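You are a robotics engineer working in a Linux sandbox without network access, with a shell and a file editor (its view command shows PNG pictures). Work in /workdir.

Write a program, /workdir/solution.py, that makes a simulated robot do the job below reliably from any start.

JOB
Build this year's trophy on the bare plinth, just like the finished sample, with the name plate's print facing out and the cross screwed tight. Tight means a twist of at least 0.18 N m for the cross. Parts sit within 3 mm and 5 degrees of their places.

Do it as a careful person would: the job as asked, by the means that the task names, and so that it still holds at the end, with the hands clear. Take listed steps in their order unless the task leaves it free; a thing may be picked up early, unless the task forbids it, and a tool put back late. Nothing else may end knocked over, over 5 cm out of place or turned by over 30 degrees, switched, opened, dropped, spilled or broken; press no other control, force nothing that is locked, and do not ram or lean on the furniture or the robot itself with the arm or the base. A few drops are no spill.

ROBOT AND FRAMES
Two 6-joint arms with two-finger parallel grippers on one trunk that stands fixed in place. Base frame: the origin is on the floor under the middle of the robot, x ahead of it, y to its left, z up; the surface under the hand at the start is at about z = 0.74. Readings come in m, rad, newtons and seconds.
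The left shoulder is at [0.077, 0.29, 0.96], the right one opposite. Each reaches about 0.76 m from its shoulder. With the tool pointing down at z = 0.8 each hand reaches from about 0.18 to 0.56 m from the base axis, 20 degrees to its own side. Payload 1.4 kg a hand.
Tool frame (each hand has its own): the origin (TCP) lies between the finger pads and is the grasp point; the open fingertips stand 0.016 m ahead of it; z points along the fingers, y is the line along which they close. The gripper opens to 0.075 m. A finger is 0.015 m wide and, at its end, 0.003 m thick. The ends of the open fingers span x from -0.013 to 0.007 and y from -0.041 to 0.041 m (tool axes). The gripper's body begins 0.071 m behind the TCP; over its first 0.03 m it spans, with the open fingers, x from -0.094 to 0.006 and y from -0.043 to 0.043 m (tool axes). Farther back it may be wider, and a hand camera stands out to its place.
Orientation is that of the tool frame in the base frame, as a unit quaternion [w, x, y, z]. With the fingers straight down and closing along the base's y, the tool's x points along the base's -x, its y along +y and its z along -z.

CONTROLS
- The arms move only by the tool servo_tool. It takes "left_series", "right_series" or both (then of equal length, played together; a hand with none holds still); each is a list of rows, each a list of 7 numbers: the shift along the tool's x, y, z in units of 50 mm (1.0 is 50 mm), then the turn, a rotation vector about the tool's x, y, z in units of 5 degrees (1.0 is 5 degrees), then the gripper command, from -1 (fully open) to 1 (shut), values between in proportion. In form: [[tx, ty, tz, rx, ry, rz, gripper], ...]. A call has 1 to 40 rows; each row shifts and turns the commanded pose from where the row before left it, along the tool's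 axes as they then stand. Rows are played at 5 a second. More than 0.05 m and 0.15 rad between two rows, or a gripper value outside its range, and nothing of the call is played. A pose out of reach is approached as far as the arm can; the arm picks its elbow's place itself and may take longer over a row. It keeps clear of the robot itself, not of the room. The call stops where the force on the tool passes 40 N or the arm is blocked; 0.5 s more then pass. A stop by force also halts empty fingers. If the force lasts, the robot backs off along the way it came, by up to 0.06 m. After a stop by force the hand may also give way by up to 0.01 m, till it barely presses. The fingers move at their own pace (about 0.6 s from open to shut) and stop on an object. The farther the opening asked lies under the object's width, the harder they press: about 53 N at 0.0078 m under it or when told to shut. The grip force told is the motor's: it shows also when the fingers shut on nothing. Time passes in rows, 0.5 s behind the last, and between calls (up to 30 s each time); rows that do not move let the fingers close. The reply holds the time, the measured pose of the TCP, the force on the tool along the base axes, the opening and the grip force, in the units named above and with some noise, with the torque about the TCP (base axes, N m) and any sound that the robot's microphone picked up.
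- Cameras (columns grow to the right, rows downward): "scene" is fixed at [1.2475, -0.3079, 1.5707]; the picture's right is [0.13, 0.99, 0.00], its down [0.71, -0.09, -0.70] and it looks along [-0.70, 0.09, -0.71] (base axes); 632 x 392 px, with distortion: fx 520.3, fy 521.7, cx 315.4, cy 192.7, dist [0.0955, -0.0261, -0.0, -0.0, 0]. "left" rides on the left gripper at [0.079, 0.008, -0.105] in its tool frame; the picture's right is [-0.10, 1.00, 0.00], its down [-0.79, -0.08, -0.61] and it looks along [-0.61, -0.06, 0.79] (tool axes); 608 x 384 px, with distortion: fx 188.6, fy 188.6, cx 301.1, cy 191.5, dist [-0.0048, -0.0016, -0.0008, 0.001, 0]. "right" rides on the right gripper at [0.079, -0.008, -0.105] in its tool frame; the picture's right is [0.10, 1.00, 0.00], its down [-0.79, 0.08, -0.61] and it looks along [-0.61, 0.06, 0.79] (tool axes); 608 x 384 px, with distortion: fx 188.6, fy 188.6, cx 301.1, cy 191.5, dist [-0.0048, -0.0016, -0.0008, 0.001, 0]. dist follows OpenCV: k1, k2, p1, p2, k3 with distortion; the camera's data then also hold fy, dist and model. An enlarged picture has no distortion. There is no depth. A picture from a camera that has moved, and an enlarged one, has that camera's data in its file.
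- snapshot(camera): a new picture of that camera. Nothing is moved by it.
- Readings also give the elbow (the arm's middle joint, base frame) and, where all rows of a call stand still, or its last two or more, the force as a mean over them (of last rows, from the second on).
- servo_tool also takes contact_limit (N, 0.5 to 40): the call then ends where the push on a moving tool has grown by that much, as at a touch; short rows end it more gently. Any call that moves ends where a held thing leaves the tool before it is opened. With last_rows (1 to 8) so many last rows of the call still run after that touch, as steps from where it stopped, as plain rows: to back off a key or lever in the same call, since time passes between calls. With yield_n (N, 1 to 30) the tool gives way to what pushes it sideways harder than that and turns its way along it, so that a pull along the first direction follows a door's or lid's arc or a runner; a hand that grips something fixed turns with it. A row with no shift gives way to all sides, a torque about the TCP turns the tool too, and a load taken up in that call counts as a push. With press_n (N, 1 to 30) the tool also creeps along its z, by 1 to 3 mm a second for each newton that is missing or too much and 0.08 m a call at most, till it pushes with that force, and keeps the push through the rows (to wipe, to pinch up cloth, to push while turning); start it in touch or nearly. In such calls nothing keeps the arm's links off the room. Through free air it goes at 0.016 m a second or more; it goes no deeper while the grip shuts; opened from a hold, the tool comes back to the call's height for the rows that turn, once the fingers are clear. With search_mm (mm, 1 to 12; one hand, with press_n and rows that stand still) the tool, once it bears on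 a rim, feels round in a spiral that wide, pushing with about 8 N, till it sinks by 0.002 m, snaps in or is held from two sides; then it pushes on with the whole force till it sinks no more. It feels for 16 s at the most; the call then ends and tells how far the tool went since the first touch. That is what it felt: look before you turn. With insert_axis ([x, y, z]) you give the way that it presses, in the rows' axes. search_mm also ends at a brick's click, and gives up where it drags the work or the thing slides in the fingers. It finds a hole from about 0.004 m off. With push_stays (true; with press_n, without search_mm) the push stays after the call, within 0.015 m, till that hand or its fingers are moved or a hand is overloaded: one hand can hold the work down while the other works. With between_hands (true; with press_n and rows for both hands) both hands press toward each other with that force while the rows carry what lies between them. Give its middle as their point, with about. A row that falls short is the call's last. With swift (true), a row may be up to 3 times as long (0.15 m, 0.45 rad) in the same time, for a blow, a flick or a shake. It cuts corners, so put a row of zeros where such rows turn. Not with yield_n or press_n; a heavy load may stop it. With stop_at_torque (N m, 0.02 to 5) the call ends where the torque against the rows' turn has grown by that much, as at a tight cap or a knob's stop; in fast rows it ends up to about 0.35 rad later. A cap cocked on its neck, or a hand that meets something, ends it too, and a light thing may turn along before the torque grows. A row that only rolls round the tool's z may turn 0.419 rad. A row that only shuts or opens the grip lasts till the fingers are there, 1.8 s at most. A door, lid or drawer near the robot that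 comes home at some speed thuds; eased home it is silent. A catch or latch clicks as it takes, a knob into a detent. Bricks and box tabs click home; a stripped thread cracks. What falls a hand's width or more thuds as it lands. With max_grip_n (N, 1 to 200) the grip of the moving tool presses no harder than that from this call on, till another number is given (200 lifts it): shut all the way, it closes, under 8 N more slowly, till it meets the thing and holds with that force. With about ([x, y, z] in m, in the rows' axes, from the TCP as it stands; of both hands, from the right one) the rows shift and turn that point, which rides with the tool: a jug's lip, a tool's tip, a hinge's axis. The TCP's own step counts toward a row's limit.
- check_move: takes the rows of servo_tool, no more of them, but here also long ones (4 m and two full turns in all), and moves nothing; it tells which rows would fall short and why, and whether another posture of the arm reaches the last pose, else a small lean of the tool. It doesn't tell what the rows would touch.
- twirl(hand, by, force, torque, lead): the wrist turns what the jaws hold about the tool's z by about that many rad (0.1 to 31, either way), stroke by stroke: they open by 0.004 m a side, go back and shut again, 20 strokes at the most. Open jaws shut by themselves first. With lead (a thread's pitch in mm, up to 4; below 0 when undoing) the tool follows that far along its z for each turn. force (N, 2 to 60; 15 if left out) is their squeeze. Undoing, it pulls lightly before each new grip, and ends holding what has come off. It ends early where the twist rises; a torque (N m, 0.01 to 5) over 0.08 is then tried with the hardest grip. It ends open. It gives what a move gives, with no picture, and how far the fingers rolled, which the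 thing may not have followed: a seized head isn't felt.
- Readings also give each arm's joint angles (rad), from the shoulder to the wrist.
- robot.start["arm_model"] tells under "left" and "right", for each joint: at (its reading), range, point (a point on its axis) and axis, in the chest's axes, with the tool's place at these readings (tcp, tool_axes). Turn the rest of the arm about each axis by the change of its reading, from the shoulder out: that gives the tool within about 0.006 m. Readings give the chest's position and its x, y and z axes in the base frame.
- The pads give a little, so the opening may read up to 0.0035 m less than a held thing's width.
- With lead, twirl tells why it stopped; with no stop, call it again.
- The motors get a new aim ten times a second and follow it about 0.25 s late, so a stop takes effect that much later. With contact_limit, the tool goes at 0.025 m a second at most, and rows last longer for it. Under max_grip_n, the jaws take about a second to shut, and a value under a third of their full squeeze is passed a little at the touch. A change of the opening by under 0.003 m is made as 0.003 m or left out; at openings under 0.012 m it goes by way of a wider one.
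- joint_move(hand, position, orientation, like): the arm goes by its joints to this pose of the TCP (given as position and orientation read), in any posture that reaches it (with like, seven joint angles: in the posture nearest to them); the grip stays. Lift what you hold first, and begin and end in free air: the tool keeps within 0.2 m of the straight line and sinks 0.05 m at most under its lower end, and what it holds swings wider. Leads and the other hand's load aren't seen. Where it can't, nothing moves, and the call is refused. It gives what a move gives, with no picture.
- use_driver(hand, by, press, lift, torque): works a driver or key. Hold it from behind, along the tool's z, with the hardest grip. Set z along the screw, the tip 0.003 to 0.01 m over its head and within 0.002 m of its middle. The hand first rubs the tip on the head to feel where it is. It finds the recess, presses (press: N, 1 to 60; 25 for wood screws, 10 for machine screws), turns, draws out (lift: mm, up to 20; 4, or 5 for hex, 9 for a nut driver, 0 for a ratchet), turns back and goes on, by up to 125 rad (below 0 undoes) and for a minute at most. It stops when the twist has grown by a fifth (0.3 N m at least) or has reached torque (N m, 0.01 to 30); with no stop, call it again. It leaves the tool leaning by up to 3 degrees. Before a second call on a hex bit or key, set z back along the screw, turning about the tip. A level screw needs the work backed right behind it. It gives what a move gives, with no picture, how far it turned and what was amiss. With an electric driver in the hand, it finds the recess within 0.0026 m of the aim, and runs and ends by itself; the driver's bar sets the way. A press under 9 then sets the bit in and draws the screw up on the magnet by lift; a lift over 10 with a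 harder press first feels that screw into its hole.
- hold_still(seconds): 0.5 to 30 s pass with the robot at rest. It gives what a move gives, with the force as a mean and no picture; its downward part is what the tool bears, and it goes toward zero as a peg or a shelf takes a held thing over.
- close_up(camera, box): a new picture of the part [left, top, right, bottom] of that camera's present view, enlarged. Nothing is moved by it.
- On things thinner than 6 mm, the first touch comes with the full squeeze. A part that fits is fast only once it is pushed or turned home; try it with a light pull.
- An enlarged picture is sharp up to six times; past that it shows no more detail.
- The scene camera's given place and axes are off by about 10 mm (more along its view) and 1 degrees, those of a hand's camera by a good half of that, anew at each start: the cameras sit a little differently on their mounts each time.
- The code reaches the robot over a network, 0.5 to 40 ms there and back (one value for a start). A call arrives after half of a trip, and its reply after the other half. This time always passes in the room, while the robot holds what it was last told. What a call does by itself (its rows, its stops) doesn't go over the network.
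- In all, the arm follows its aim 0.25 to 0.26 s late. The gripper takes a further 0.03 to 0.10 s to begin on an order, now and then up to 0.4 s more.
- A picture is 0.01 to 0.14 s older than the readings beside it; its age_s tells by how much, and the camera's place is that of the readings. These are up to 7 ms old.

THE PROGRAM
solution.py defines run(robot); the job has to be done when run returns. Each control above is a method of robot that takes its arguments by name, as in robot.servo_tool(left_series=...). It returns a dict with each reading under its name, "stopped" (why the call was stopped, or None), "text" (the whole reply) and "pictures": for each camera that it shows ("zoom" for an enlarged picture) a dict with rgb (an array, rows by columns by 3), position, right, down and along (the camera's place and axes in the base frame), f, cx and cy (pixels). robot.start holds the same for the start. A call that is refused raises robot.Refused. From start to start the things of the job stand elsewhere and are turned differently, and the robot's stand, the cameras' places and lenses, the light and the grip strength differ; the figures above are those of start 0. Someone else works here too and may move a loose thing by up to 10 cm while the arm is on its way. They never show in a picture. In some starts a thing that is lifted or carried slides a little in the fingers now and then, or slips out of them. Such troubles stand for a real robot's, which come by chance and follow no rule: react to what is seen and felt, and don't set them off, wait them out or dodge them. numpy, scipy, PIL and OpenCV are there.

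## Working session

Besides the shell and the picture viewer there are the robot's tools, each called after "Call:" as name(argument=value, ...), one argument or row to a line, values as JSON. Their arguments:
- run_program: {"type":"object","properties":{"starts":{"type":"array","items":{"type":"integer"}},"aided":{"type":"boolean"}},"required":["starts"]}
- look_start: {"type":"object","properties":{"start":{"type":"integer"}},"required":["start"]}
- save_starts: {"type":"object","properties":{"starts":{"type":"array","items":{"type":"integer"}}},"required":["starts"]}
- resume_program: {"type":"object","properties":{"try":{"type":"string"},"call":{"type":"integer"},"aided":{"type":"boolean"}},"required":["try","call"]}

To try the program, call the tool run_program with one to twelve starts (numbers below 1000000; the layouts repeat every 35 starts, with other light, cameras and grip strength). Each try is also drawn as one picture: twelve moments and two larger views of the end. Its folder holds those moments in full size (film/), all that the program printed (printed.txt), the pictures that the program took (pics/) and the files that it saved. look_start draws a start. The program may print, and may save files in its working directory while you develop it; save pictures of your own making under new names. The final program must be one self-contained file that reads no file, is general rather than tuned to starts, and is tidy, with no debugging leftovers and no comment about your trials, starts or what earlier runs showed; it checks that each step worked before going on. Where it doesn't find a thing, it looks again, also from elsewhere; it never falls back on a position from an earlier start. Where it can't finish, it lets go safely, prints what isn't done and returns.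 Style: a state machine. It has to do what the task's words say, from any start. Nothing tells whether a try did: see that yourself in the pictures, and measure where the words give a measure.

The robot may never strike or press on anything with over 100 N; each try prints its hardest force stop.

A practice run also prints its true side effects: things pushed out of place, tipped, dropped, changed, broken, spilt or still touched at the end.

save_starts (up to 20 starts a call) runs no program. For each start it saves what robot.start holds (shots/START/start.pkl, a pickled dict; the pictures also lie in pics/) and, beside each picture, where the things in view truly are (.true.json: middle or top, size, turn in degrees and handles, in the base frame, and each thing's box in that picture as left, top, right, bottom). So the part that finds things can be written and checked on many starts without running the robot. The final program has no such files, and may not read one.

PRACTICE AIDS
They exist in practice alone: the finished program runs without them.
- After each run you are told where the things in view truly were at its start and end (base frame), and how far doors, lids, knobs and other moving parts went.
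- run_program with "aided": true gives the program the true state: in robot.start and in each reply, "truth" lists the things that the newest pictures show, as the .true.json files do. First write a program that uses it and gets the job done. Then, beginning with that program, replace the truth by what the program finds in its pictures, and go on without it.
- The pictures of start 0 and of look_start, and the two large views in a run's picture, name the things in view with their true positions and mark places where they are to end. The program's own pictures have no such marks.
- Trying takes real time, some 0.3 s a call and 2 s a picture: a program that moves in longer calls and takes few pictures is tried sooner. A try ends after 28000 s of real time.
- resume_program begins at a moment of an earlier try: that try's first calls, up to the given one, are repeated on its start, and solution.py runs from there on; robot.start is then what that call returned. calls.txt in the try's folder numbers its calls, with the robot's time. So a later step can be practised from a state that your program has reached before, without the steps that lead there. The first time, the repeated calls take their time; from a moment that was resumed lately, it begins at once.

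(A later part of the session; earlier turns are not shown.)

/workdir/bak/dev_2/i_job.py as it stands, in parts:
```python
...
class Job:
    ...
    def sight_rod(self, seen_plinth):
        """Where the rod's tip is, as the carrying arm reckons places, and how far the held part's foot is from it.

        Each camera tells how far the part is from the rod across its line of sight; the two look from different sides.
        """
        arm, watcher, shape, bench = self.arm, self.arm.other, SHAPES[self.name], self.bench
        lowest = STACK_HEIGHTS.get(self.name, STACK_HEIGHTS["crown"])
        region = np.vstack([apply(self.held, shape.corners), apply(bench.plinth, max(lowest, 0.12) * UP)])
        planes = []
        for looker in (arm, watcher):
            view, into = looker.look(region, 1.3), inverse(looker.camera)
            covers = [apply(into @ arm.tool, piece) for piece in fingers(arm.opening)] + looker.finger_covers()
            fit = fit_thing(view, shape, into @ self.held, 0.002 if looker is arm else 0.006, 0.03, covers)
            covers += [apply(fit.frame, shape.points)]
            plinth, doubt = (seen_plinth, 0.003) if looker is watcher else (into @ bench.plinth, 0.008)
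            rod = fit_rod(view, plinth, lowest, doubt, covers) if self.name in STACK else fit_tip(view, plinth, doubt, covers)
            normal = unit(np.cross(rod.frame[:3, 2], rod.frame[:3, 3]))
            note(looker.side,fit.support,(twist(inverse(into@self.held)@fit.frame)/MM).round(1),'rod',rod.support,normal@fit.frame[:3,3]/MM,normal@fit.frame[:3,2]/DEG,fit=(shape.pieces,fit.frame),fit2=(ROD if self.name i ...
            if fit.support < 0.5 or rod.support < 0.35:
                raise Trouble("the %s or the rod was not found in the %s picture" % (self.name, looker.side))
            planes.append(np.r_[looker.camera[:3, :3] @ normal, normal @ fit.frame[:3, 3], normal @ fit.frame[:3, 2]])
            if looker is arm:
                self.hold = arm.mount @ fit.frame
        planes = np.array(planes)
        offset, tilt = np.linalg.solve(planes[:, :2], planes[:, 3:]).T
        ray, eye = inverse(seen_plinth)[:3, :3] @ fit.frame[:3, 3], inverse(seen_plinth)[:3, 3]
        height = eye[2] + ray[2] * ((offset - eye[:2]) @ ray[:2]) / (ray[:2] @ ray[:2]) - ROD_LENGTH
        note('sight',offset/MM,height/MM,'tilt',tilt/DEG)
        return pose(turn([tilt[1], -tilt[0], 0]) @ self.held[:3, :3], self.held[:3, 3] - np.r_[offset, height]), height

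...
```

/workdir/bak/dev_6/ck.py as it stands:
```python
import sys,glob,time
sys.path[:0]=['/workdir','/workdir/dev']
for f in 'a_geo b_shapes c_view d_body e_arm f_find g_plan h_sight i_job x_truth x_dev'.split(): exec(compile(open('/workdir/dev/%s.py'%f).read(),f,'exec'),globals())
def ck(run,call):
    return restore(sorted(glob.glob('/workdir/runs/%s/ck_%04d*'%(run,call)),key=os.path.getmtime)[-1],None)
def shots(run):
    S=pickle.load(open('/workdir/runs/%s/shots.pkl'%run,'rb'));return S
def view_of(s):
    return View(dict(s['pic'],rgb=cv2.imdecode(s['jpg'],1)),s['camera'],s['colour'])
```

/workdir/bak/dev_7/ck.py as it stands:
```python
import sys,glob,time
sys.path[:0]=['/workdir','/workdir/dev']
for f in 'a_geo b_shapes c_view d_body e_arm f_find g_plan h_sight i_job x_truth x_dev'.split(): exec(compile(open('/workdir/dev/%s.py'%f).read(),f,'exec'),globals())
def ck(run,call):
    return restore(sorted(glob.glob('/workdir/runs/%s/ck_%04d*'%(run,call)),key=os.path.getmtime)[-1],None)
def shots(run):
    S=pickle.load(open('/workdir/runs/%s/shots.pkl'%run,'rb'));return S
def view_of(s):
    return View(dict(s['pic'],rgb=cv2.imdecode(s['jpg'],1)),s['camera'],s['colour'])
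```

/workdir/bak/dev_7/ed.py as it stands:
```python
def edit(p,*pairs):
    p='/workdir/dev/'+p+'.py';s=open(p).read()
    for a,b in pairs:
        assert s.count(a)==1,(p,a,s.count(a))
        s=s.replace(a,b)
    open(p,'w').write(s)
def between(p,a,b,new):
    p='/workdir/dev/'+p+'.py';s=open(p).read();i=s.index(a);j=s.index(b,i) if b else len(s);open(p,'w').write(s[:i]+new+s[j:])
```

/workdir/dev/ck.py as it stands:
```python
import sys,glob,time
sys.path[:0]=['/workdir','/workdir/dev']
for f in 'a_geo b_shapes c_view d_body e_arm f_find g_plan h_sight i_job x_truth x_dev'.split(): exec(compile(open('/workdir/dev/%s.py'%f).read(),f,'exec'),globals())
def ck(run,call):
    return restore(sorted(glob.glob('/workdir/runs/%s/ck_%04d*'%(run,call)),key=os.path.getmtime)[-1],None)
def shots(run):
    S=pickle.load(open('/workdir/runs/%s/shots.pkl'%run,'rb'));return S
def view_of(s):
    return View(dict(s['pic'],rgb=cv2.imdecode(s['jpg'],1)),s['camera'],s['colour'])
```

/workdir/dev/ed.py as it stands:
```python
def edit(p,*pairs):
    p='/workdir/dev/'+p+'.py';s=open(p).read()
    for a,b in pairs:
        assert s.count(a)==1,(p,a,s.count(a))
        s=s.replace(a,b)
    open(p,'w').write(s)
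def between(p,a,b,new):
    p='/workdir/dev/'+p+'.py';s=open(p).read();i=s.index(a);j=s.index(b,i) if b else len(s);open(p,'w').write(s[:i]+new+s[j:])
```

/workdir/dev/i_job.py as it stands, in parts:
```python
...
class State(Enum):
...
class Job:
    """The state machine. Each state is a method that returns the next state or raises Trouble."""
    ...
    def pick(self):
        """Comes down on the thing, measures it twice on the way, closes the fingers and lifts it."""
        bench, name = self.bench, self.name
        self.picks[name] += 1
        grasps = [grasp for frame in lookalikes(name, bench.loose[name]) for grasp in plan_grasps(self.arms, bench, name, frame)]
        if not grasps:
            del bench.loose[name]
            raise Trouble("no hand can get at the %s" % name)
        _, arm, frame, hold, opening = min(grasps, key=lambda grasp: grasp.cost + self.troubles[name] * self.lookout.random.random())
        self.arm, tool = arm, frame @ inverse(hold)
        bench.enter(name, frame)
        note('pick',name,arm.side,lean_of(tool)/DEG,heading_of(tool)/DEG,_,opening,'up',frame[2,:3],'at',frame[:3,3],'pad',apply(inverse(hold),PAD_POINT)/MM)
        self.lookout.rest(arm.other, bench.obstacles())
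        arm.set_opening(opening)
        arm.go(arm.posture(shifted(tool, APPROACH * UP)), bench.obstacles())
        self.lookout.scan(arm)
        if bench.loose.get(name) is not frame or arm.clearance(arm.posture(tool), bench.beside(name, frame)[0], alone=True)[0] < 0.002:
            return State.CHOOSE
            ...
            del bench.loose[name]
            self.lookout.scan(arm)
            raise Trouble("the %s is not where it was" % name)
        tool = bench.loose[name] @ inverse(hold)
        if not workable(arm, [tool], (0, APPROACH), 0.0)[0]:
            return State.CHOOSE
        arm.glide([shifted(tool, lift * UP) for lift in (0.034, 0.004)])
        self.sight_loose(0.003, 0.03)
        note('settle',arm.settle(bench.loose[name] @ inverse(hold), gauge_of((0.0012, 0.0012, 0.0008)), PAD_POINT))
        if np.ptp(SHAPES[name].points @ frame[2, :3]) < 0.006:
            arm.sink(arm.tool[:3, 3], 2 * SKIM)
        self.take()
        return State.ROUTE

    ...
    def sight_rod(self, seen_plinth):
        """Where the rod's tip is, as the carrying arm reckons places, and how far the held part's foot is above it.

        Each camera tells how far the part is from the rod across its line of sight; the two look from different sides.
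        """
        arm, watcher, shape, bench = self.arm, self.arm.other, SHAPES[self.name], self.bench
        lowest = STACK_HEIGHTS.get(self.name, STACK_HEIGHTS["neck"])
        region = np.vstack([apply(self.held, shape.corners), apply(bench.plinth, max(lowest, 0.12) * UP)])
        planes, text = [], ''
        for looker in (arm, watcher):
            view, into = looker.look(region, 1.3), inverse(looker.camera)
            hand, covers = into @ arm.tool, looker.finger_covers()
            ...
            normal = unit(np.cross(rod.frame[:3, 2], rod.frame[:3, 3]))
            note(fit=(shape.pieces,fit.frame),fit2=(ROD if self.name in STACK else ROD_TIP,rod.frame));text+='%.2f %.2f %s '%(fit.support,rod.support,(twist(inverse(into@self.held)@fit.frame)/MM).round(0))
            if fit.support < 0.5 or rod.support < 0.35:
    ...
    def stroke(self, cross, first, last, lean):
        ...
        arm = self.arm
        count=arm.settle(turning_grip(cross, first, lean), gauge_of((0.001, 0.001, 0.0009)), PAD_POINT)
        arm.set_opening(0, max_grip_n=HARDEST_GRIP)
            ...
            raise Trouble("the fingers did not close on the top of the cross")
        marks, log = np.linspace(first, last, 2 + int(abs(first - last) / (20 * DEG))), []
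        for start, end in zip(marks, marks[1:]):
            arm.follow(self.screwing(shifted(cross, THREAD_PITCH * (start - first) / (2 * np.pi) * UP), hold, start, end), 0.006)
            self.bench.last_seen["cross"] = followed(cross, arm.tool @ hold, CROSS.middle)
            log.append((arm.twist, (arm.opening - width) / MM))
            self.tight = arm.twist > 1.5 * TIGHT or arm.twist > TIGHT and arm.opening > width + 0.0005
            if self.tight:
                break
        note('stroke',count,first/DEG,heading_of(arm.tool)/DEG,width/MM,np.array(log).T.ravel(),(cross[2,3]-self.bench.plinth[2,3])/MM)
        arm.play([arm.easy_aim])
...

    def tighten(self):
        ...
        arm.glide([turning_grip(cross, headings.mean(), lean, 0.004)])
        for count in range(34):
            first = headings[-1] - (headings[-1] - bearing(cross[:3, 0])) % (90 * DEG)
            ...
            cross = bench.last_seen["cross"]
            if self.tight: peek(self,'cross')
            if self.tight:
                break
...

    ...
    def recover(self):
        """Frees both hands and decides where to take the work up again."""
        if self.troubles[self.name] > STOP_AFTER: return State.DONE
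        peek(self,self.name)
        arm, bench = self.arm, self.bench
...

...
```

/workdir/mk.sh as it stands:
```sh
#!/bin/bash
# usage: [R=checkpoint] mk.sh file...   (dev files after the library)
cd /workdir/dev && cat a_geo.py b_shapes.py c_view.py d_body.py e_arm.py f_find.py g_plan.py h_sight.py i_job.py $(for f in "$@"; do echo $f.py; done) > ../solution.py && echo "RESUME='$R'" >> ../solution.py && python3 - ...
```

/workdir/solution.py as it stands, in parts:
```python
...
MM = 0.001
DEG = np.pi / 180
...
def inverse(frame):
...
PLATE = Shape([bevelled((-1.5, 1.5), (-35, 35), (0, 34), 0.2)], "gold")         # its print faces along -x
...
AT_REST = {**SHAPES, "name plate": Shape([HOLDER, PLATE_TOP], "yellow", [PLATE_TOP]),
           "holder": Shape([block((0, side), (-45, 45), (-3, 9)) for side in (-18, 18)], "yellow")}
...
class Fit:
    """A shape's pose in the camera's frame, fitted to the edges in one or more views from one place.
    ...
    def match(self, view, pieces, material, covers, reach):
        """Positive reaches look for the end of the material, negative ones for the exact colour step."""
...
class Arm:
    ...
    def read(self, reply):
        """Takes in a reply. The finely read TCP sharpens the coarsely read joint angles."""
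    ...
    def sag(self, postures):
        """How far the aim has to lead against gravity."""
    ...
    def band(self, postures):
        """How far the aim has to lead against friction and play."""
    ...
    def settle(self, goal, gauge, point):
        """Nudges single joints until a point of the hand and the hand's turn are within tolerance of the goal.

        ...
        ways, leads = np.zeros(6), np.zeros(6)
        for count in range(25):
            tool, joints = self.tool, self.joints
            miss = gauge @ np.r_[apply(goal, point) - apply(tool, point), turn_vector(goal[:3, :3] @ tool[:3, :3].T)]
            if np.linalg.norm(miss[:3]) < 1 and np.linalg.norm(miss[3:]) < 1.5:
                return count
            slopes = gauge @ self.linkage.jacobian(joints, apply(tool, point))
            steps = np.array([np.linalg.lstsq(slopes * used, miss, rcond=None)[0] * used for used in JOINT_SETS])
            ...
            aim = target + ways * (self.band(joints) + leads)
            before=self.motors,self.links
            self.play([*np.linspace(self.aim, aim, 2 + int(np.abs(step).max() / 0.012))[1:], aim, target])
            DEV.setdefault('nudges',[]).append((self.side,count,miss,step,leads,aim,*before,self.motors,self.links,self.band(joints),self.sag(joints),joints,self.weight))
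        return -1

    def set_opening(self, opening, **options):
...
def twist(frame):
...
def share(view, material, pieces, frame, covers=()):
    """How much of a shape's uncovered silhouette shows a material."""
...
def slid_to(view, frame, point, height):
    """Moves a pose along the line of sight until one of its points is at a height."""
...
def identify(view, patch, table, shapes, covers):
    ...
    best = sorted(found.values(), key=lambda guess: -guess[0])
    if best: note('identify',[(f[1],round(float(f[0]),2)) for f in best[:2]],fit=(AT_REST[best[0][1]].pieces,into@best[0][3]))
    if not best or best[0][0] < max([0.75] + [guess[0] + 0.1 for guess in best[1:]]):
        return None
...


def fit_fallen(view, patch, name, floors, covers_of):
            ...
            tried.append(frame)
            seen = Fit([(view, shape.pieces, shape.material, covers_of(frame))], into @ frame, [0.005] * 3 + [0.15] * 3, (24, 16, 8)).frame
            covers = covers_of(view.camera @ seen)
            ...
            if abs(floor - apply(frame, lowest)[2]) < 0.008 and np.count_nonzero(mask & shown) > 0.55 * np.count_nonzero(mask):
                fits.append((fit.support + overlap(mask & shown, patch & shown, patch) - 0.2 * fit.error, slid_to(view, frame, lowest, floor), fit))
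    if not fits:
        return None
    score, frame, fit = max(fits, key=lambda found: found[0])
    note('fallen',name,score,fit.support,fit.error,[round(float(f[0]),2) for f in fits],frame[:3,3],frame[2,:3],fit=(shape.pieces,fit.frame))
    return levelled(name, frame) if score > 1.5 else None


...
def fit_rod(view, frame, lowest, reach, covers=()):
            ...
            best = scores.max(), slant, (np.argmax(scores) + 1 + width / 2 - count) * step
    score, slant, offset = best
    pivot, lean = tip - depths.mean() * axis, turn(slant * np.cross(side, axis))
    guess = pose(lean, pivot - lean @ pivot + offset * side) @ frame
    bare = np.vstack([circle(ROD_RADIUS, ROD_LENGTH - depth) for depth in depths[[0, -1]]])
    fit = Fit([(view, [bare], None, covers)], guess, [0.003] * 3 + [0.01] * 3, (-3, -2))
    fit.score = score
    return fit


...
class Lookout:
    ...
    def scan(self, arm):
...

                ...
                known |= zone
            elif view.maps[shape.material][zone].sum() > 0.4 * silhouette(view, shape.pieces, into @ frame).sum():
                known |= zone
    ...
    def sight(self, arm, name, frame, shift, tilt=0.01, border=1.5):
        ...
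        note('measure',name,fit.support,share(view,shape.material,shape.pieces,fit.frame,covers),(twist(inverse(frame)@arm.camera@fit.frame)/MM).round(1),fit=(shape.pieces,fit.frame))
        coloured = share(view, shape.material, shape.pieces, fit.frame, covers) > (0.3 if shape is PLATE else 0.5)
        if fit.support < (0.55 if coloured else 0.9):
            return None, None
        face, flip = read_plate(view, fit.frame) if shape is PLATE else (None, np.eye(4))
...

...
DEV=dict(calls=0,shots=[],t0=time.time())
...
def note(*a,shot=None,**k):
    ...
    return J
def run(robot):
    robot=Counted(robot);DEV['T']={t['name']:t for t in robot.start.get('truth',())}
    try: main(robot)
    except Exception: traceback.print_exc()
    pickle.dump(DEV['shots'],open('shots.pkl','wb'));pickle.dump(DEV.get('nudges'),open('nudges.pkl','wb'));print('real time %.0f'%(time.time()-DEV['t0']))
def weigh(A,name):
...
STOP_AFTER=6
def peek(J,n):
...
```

```bash
cd /workdir && cat > dev/t66.py <<'EOF'
from ck import *
from util import *
out=[]
for run,idx in (('049_start4',(53,54)),('049_start0',(60,63)),('049_start2',(88,))):
    S=shots(run)
    for i in idx:
        v=view_of(S[i]);print(run,i,np.round(v.table_colour,2))
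        logs=np.log(cv2.GaussianBlur(v.rgb,(0,0),.9)+6);light=logs[...,1]-v.table_colour[2]
        rgb=v.rgb.astype(np.uint8);w=(v.maps['white']*255).astype(np.uint8);l=np.clip((light+.6)/1.2*255,0,255).astype(np.uint8)
        out.append(np.hstack([rgb,np.dstack([w]*3),cv2.applyColorMap(l,cv2.COLORMAP_JET)[...,::-1]*(v.maps['grey']>.5)[...,None]]))
from PIL import Image
im=np.vstack(out).astype(np.uint8);Image.fromarray(cv2.resize(im,None,fx=.5,fy=.5,interpolation=cv2.INTER_AREA)).save('/workdir/v/a.png')
EOF
OMP_NUM_THREADS=1 python3 dev/t66.py
```

```text
049_start4 53 [-0.49 -0.13  4.39]
049_start4 54 [-0.5  -0.13  4.29]
049_start0 60 [-0.54 -0.16  4.61]
049_start0 63 [-0.53 -0.16  4.26]
049_start2 88 [-0.58 -0.19  4.44]
```

View /workdir/v/a.png

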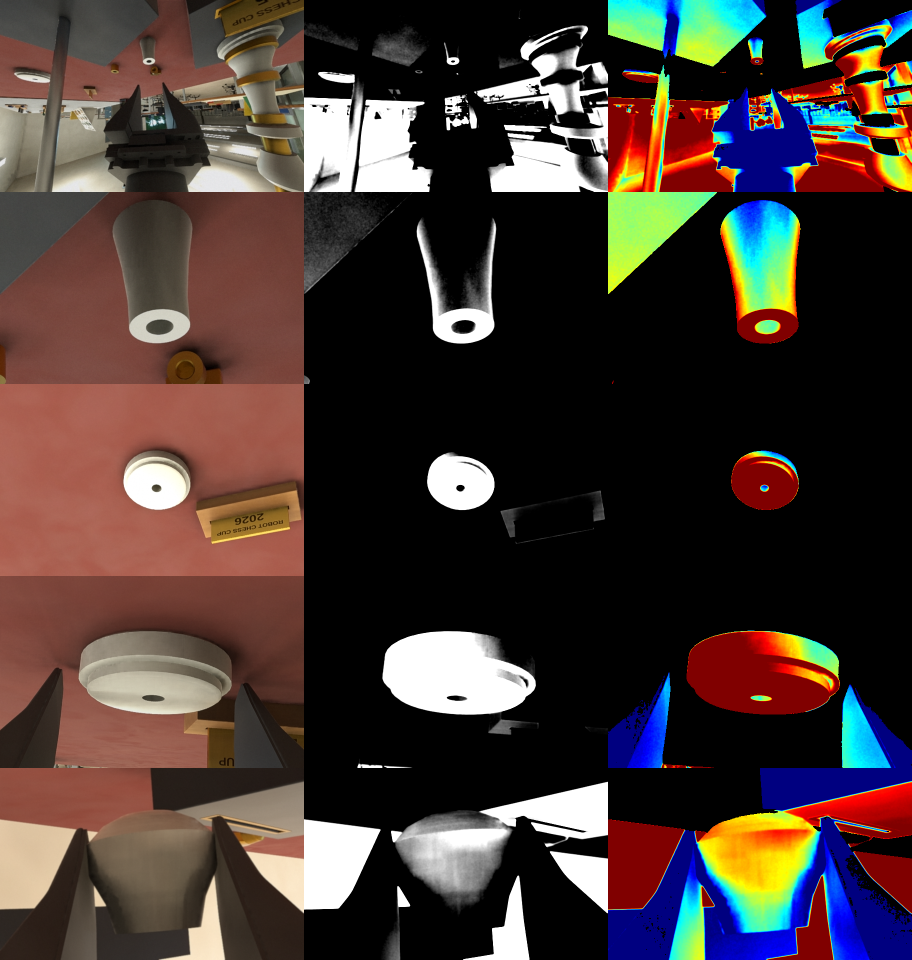

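```bash
cd /workdir && sed -n 1,79p dev/b_shapes.py && cat dev/a_geo.py | head -40
```

```text
# ---------------------------------------------------------------- the things, in mm

class Shape:
    """A thing's convex pieces in its own frame, with z along its upright axis and the origin at its foot."""

    def __init__(self, pieces, material, details=()):
        self.pieces, self.material, self.details = pieces, material, list(details)
        self.points = np.vstack(pieces)
        low, high = self.points.min(0), self.points.max(0)
        self.corners = block(*np.c_[low, high] / MM)
        self.middle, self.radius, self.height = (low + high) / 2, high[0], high[2]
        self.weight = sum(ConvexHull(piece).volume for piece in pieces) * (2600 if material == "white" else 8000) * 9.8


class TurnedPart(Shape):
    """A part with a hole for the rod. It is pinched from a height upward, where its side is straight.

    tilts: the angles from upright, in degrees, at which it may lie after a fall.
    """

    def __init__(self, material, pinch, profile, tilts=(90,)):
        super().__init__(lathe(profile), material, [circle(4.3, profile[-1][1]) * MM])
        self.pinch, self.tilts = pinch * MM, tilts
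        self.belly = max(height * MM for radius, height in profile if radius * MM > self.radius - 0.0001)
        widest = max(radius for radius, height in profile if height >= pinch)
        self.width = 2 * widest * MM
        self.waist = (pinch + max(height for radius, height in profile if radius > widest - 0.1)) / 2 * MM


def ring(radius):
    return TurnedPart("brass", 2.5, [(radius - 1.4, 0), (radius, 1), (radius, 9), (radius - 1.4, 10)])


def bevelled(xs, ys, zs, by=0.45):
    inner = [(low + by, high - by) for low, high in (xs, ys, zs)]
    return np.vstack([block(xs, inner[1], inner[2]), block(inner[0], ys, inner[2]), block(inner[0], inner[1], zs)])


STACK = {
    "round foot": TurnedPart("white", 2.5, [(27.6, 0), (29, 0.9), (29, 9), (25.5, 9.6), (25.5, 13), (24.2, 14)], (90, 180)),
    "large ring": ring(23),
    "cone": TurnedPart("white", 18, [(20, 0), (20, 3), (18.3, 7), (16.55, 11), (15.4, 15), (14.5, 19), (14.5, 26)], (103.4, 180)),
    "medium ring": ring(17),
    "stem": TurnedPart("white", 23, [(13, 0), (12.55, 3), (11.4, 9), (10.5, 15), (9.85, 21), (9.5, 27), (9.55, 34)], (95.8, 180)),
    "small ring": ring(12),
    "collar": TurnedPart("white", 3.5, [(12, 0), (18, 2.5), (18, 10.5), (12, 13)]),
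    "neck": TurnedPart("brass", 5, [(8.5, 0), (8.5, 15)]),
    "crown": TurnedPart("white", 13, [(11.5, 0), (13.5, 8), (17.5, 16), (17.5, 24), (13, 28.5), (8, 31)], (69.4, 90, 135, 180)),
}
CROSS = Shape(lathe([(9, 0), (9, 10), (6.8, 11.5)]) + [bevelled((-4.85, 4.85), (-4.9, 4.9), (9, 39.85)),
                                                        bevelled((-14.85, 14.85), (-4.85, 4.85), (21.1, 30.85))], "brass")
PLATE = Shape([bevelled((-1.5, 1.5), (-35, 35), (0, 34), 0.2)], "gold")         # its print faces along -x
PLATE_TOP = bevelled((-1.5, 1.5), (-35, 35), (9, 34), 0.2)                      # what a slot leaves in view
SHAPES = {"name plate": PLATE, **STACK, "cross": CROSS}                         # in the order of the work
HOLDER = block((-18, 18), (-45, 45), (-3, 9))
AT_REST = {**SHAPES, "name plate": Shape([HOLDER, PLATE_TOP], "yellow", [PLATE_TOP]),
           "holder": Shape([block((0, side), (-45, 45), (-3, 9)) for side in (-18, 18)], "yellow")}

# The plinth's frame: origin on its top face at the rod, x away from the slot.
PLINTH_HEIGHT, ROD_LENGTH, ROD_RADIUS, SLOT_X = 30 * MM, 169 * MM, 3.77 * MM, -60.17 * MM
PLINTH_BLOCK = [block((-73, 57), (-60, 60), (-29, 0))]
PLINTH_FACE = [np.vstack([block((-72.4, 56.4), (-59.4, 59.4), (0,)), block((-73, 57), (-60, 60), (-0.43,))])]
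SLOT_RIM = [block((-64.77, -55.56), (-38.17, 38.17), (0, 0.01))]
SLOT = [block((-62.29, -58.05), (-35.9, 35.9), (0, 0.01))]
ROD = lathe([(3.77, 0), (3.77, 163)])
ROD_TIP = lathe([(3.86, 163), (3.86, 166.5), (3.1, 168.9)])
PLINTH_POINTS = block((-73, -8, 57), (-60, 0, 60), (0,))
STACK_HEIGHTS = dict(zip(STACK, np.cumsum([0.0] + [part.height for part in STACK.values()])))
SLOT_DEPTH = 9 * MM
CROSS_SEAT = 162 * MM       # height of the screwed-on cross above the plinth
THREAD_PITCH = 1.25 * MM
CROSS_TILT = 98 * DEG       # the cross lies on the rim of its foot and on its top


def goal_on_plinth(name):
    if name == "name plate":
        return pose(None, (SLOT_X, 0, -SLOT_DEPTH))
    return pose(None, (0, 0, CROSS_SEAT if name == "cross" else STACK_HEIGHTS[name]))
from collections import Counter, namedtuple
from contextlib import suppress
from enum import Enum, auto
from functools import cached_property

import cv2
import numpy as np
from scipy.optimize import least_squares
from scipy.spatial import ConvexHull
from scipy.spatial.distance import cdist
from scipy.spatial.transform import Rotation

MM = 0.001
DEG = np.pi / 180
UP = np.array([0.0, 0.0, 1.0])


# ---------------------------------------------------------------- geometry

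def turn(vector):
    """Rotation matrix of a rotation vector."""
    return cv2.Rodrigues(np.asarray(vector, float))[0]


def turn_vector(matrix):
    return Rotation.from_matrix(matrix).as_rotvec()


def pose(rotation=None, position=(0, 0, 0)):
    result = np.eye(4)
    if rotation is not None:
        result[:3, :3] = rotation
    result[:3, 3] = position
    return result


def standing(x, y, z, yaw=0.0):
    return pose(turn([0, 0, yaw]), (x, y, z))
```

```bash
cd /workdir && cat > /tmp/e.py <<'EOF'
import sys,re; sys.path.insert(0,'/workdir/dev')
from ed import *
edit('b_shapes',('''        self.points = np.vstack(pieces)
''','''        self.hue = "grey" if material == "white" else material      # what it shows even in deep shade
        self.points = np.vstack(pieces)
'''))
edit('f_find',('''seen = Fit([(view, shape.pieces, shape.material, covers_of(frame))]''','''seen = Fit([(view, shape.pieces, shape.hue, covers_of(frame))]'''),
('''    fit = Fit([(view, [bare], None, covers)], guess, [0.003] * 3 + [0.01] * 3, (-3, -2))
    fit.score = score
    return fit
''','''    return Fit([(view, [bare], None, covers)], guess, [0.003] * 3 + [0.01] * 3, (-3, -2))
'''),('    score, slant, offset = best\n','    _, slant, offset = best\n'),
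("    if best: note('identify',[(f[1],round(float(f[0]),2)) for f in best[:2]],fit=(AT_REST[best[0][1]].pieces,into@best[0][3]))\n","    if best: note('identify',[(f[1],round(float(f[0]),2)) for f in best[:2]],fit=(AT_REST[best[0][1]].pieces,into@best[0][3]))#dev\n"),
("slid_to(view, frame, lowest, floor), fit))","slid_to(view, frame, lowest, floor)))"),
("""    score, frame, fit = max(fits, key=lambda found: found[0])
    note('fallen',name,score,fit.support,fit.error,[round(float(f[0]),2) for f in fits],frame[:3,3],frame[2,:3],fit=(shape.pieces,fit.frame))
""","""    score, frame = max(fits, key=lambda found: found[0])
    note('fallen',name,score,[round(float(f[0]),2) for f in fits],frame[:3,3],frame[2,:3],fit=(shape.pieces,into@frame))
"""))
edit('h_sight',('elif view.maps[shape.material][zone].sum()','elif view.maps[shape.hue][zone].sum()'),
('''        coloured = share(view, shape.material, shape.pieces, fit.frame, covers) > (0.3 if shape is PLATE else 0.5)
        if fit.support < (0.55 if coloured else 0.9):
''','''        if fit.support < np.interp(share(view, shape.material, shape.pieces, fit.frame, covers), (0.15, 0.5), (0.9, 0.55)):
'''))
edit('e_arm',('''        for count in range(25):
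            tool, joints = self.tool, self.joints
''','''        for _ in range(25):
            tool, joints = self.tool, self.joints
'''),('''                return count
''','''                break
'''),('''            before=self.motors,self.links
''',''),('''            DEV.setdefault('nudges',[]).append((self.side,count,miss,step,leads,aim,*before,self.motors,self.links,self.band(joints),self.sag(joints),joints,self.weight))
        return -1
''','''        note('settle',miss.round(1))
'''))
p='/workdir/dev/i_job.py';s=open(p).read()
s=re.sub(r"note\('settle',(arm\.settle\(.*\))\)\n",r"\1\n",s)
open(p,'w').write(s)
edit('i_job',('count=arm.settle(','arm.settle('),
('''        _, arm, frame, hold, opening = min(grasps, key=lambda grasp: grasp.cost + self.troubles[name] * self.lookout.random.random())
''','''        whim = max(self.troubles[name], self.picks[name] - 3)       # what has failed is tried in other ways
        _, arm, frame, hold, opening = min(grasps, key=lambda grasp: grasp.cost + whim * self.lookout.random.random())
'''),
("        planes, text = [], ''\n","        planes = []\n        text=''#dev\n"),
(";text+='%.2f %.2f %s '%(fit.support,rod.support,(twist(inverse(into@self.held)@fit.frame)/MM).round(0))",";text+='%.2f %.2f %s '%(fit.support,rod.support,(twist(inverse(into@self.held)@fit.frame)/MM).round(0))#dev"),
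("        marks, log = np.linspace(first, last, 2 + int(abs(first - last) / (20 * DEG))), []\n","        marks = np.linspace(first, last, 2 + int(abs(first - last) / (20 * DEG)))\n        log=[]#dev\n"),
("            log.append((arm.twist, (arm.opening - width) / MM))\n","            log.append((arm.twist, (arm.opening - width) / MM))#dev\n"),
("note('stroke',count,first","note('stroke',first"),
("for count in range(34)","for _ in range(34)"),
("            if self.tight: peek(self,'cross')\n","            if self.tight: peek(self,'cross')#dev\n"),
("STOP_AFTER: return State.DONE\n","STOP_AFTER: return State.DONE#dev\n"))
EOF
python3 /tmp/e.py && cat > build.py <<'EOF'
"""Builds the tidy solution.py from the library (drops the development lines)."""
import re,ast,sys
HEAD='''"""Builds the trophy: the name plate into its slot, nine turned parts on to the rod, and the cross screwed tight.

The arms are soft and their readings are off, so each arm is first calibrated against the plinth, and every
fine move is measured with the hand cameras by fitting the known shapes of the things to edges in the pictures.
The class Job, at the end, is the state machine.
"""

'''
TAIL='''

def run(robot):
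    Job(robot).run()
'''
s=''.join(open('/workdir/dev/%s.py'%f).read() for f in 'a_geo b_shapes c_view d_body e_arm f_find g_plan h_sight i_job'.split())
s=''.join(l for l in s.splitlines(True) if not(re.match(r'\s*(note|checkpoint|peek)\(',l) or l.rstrip().endswith('#dev')))
s=re.sub(r'(\S)\n{2,}(# -{20})',r'\1\n\n\n\2',HEAD+s.rstrip()+'\n'+TAIL)
tree=ast.parse(s)
names=[n.id for n in ast.walk(tree) if isinstance(n,ast.Name) and isinstance(n.ctx,ast.Load)]+[n.attr for n in ast.walk(tree) if isinstance(n,ast.Attribute) and isinstance(n.ctx,ast.Load)]
defs=[n.name for n in ast.walk(tree) if isinstance(n,(ast.FunctionDef,ast.ClassDef))]+[n.id for t in tree.body if isinstance(t,ast.Assign) for g in t.targets for n in ast.walk(g) if isinstance(n,ast.Name)]+[n.attr for n in ast.walk(tree) if isinstance(n,ast.Attribute) and isinstance(n.ctx,ast.Store)]+[a.asname or a.name for t in tree.body if isinstance(t,(ast.Import,ast.ImportFrom)) for a in t.names]
states=re.findall(r'(\w+) = auto\(\)',s)
print('unused:',sorted({d for d in defs if d not in names and not d.startswith('__') and d.upper() not in states}))
for f in [n for n in ast.walk(tree) if isinstance(n,ast.FunctionDef)]:
    st={n.id for n in ast.walk(f) if isinstance(n,ast.Name) and isinstance(n.ctx,ast.Store)}|{a.arg for a in f.args.args};ld={n.id for n in ast.walk(f) if isinstance(n,ast.Name) and isinstance(n.ctx,ast.Load)}
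    if st-ld-{'_','self'}: print('unused in',f.name,st-ld-{'_','self'})
import builtins
known=set(dir(builtins))|set(defs)|{n.id for n in ast.walk(tree) if isinstance(n,ast.Name) and isinstance(n.ctx,ast.Store)}|{n.arg for n in ast.walk(tree) if isinstance(n,ast.arg)}|{n.name for n in ast.walk(tree) if isinstance(n,ast.ExceptHandler)}
print('undefined:',{n.id for n in ast.walk(tree) if isinstance(n,ast.Name)}-known)
print('long:',[i+1 for i,l in enumerate(s.splitlines()) if len(l)>140],'lines',s.count('\n'))
print('suspect:',re.findall(r".*(?:note\(|DEV|peek|#dev|STOP_AFTER|').*",re.sub(r'"""[\s\S]*?"""|".*?"|#.*','',s))[:10])
open(sys.argv[1] if len(sys.argv)>1 else '/workdir/solution.py','w').write(s)
EOF
python3 build.py /tmp/tidy.py && ./mk.sh x_truth x_dev e20
```

```text
unused: []
unused in route {'attempt'}
undefined: set()
long: [1201, 1458, 2311] lines 2466
suspect: []
```

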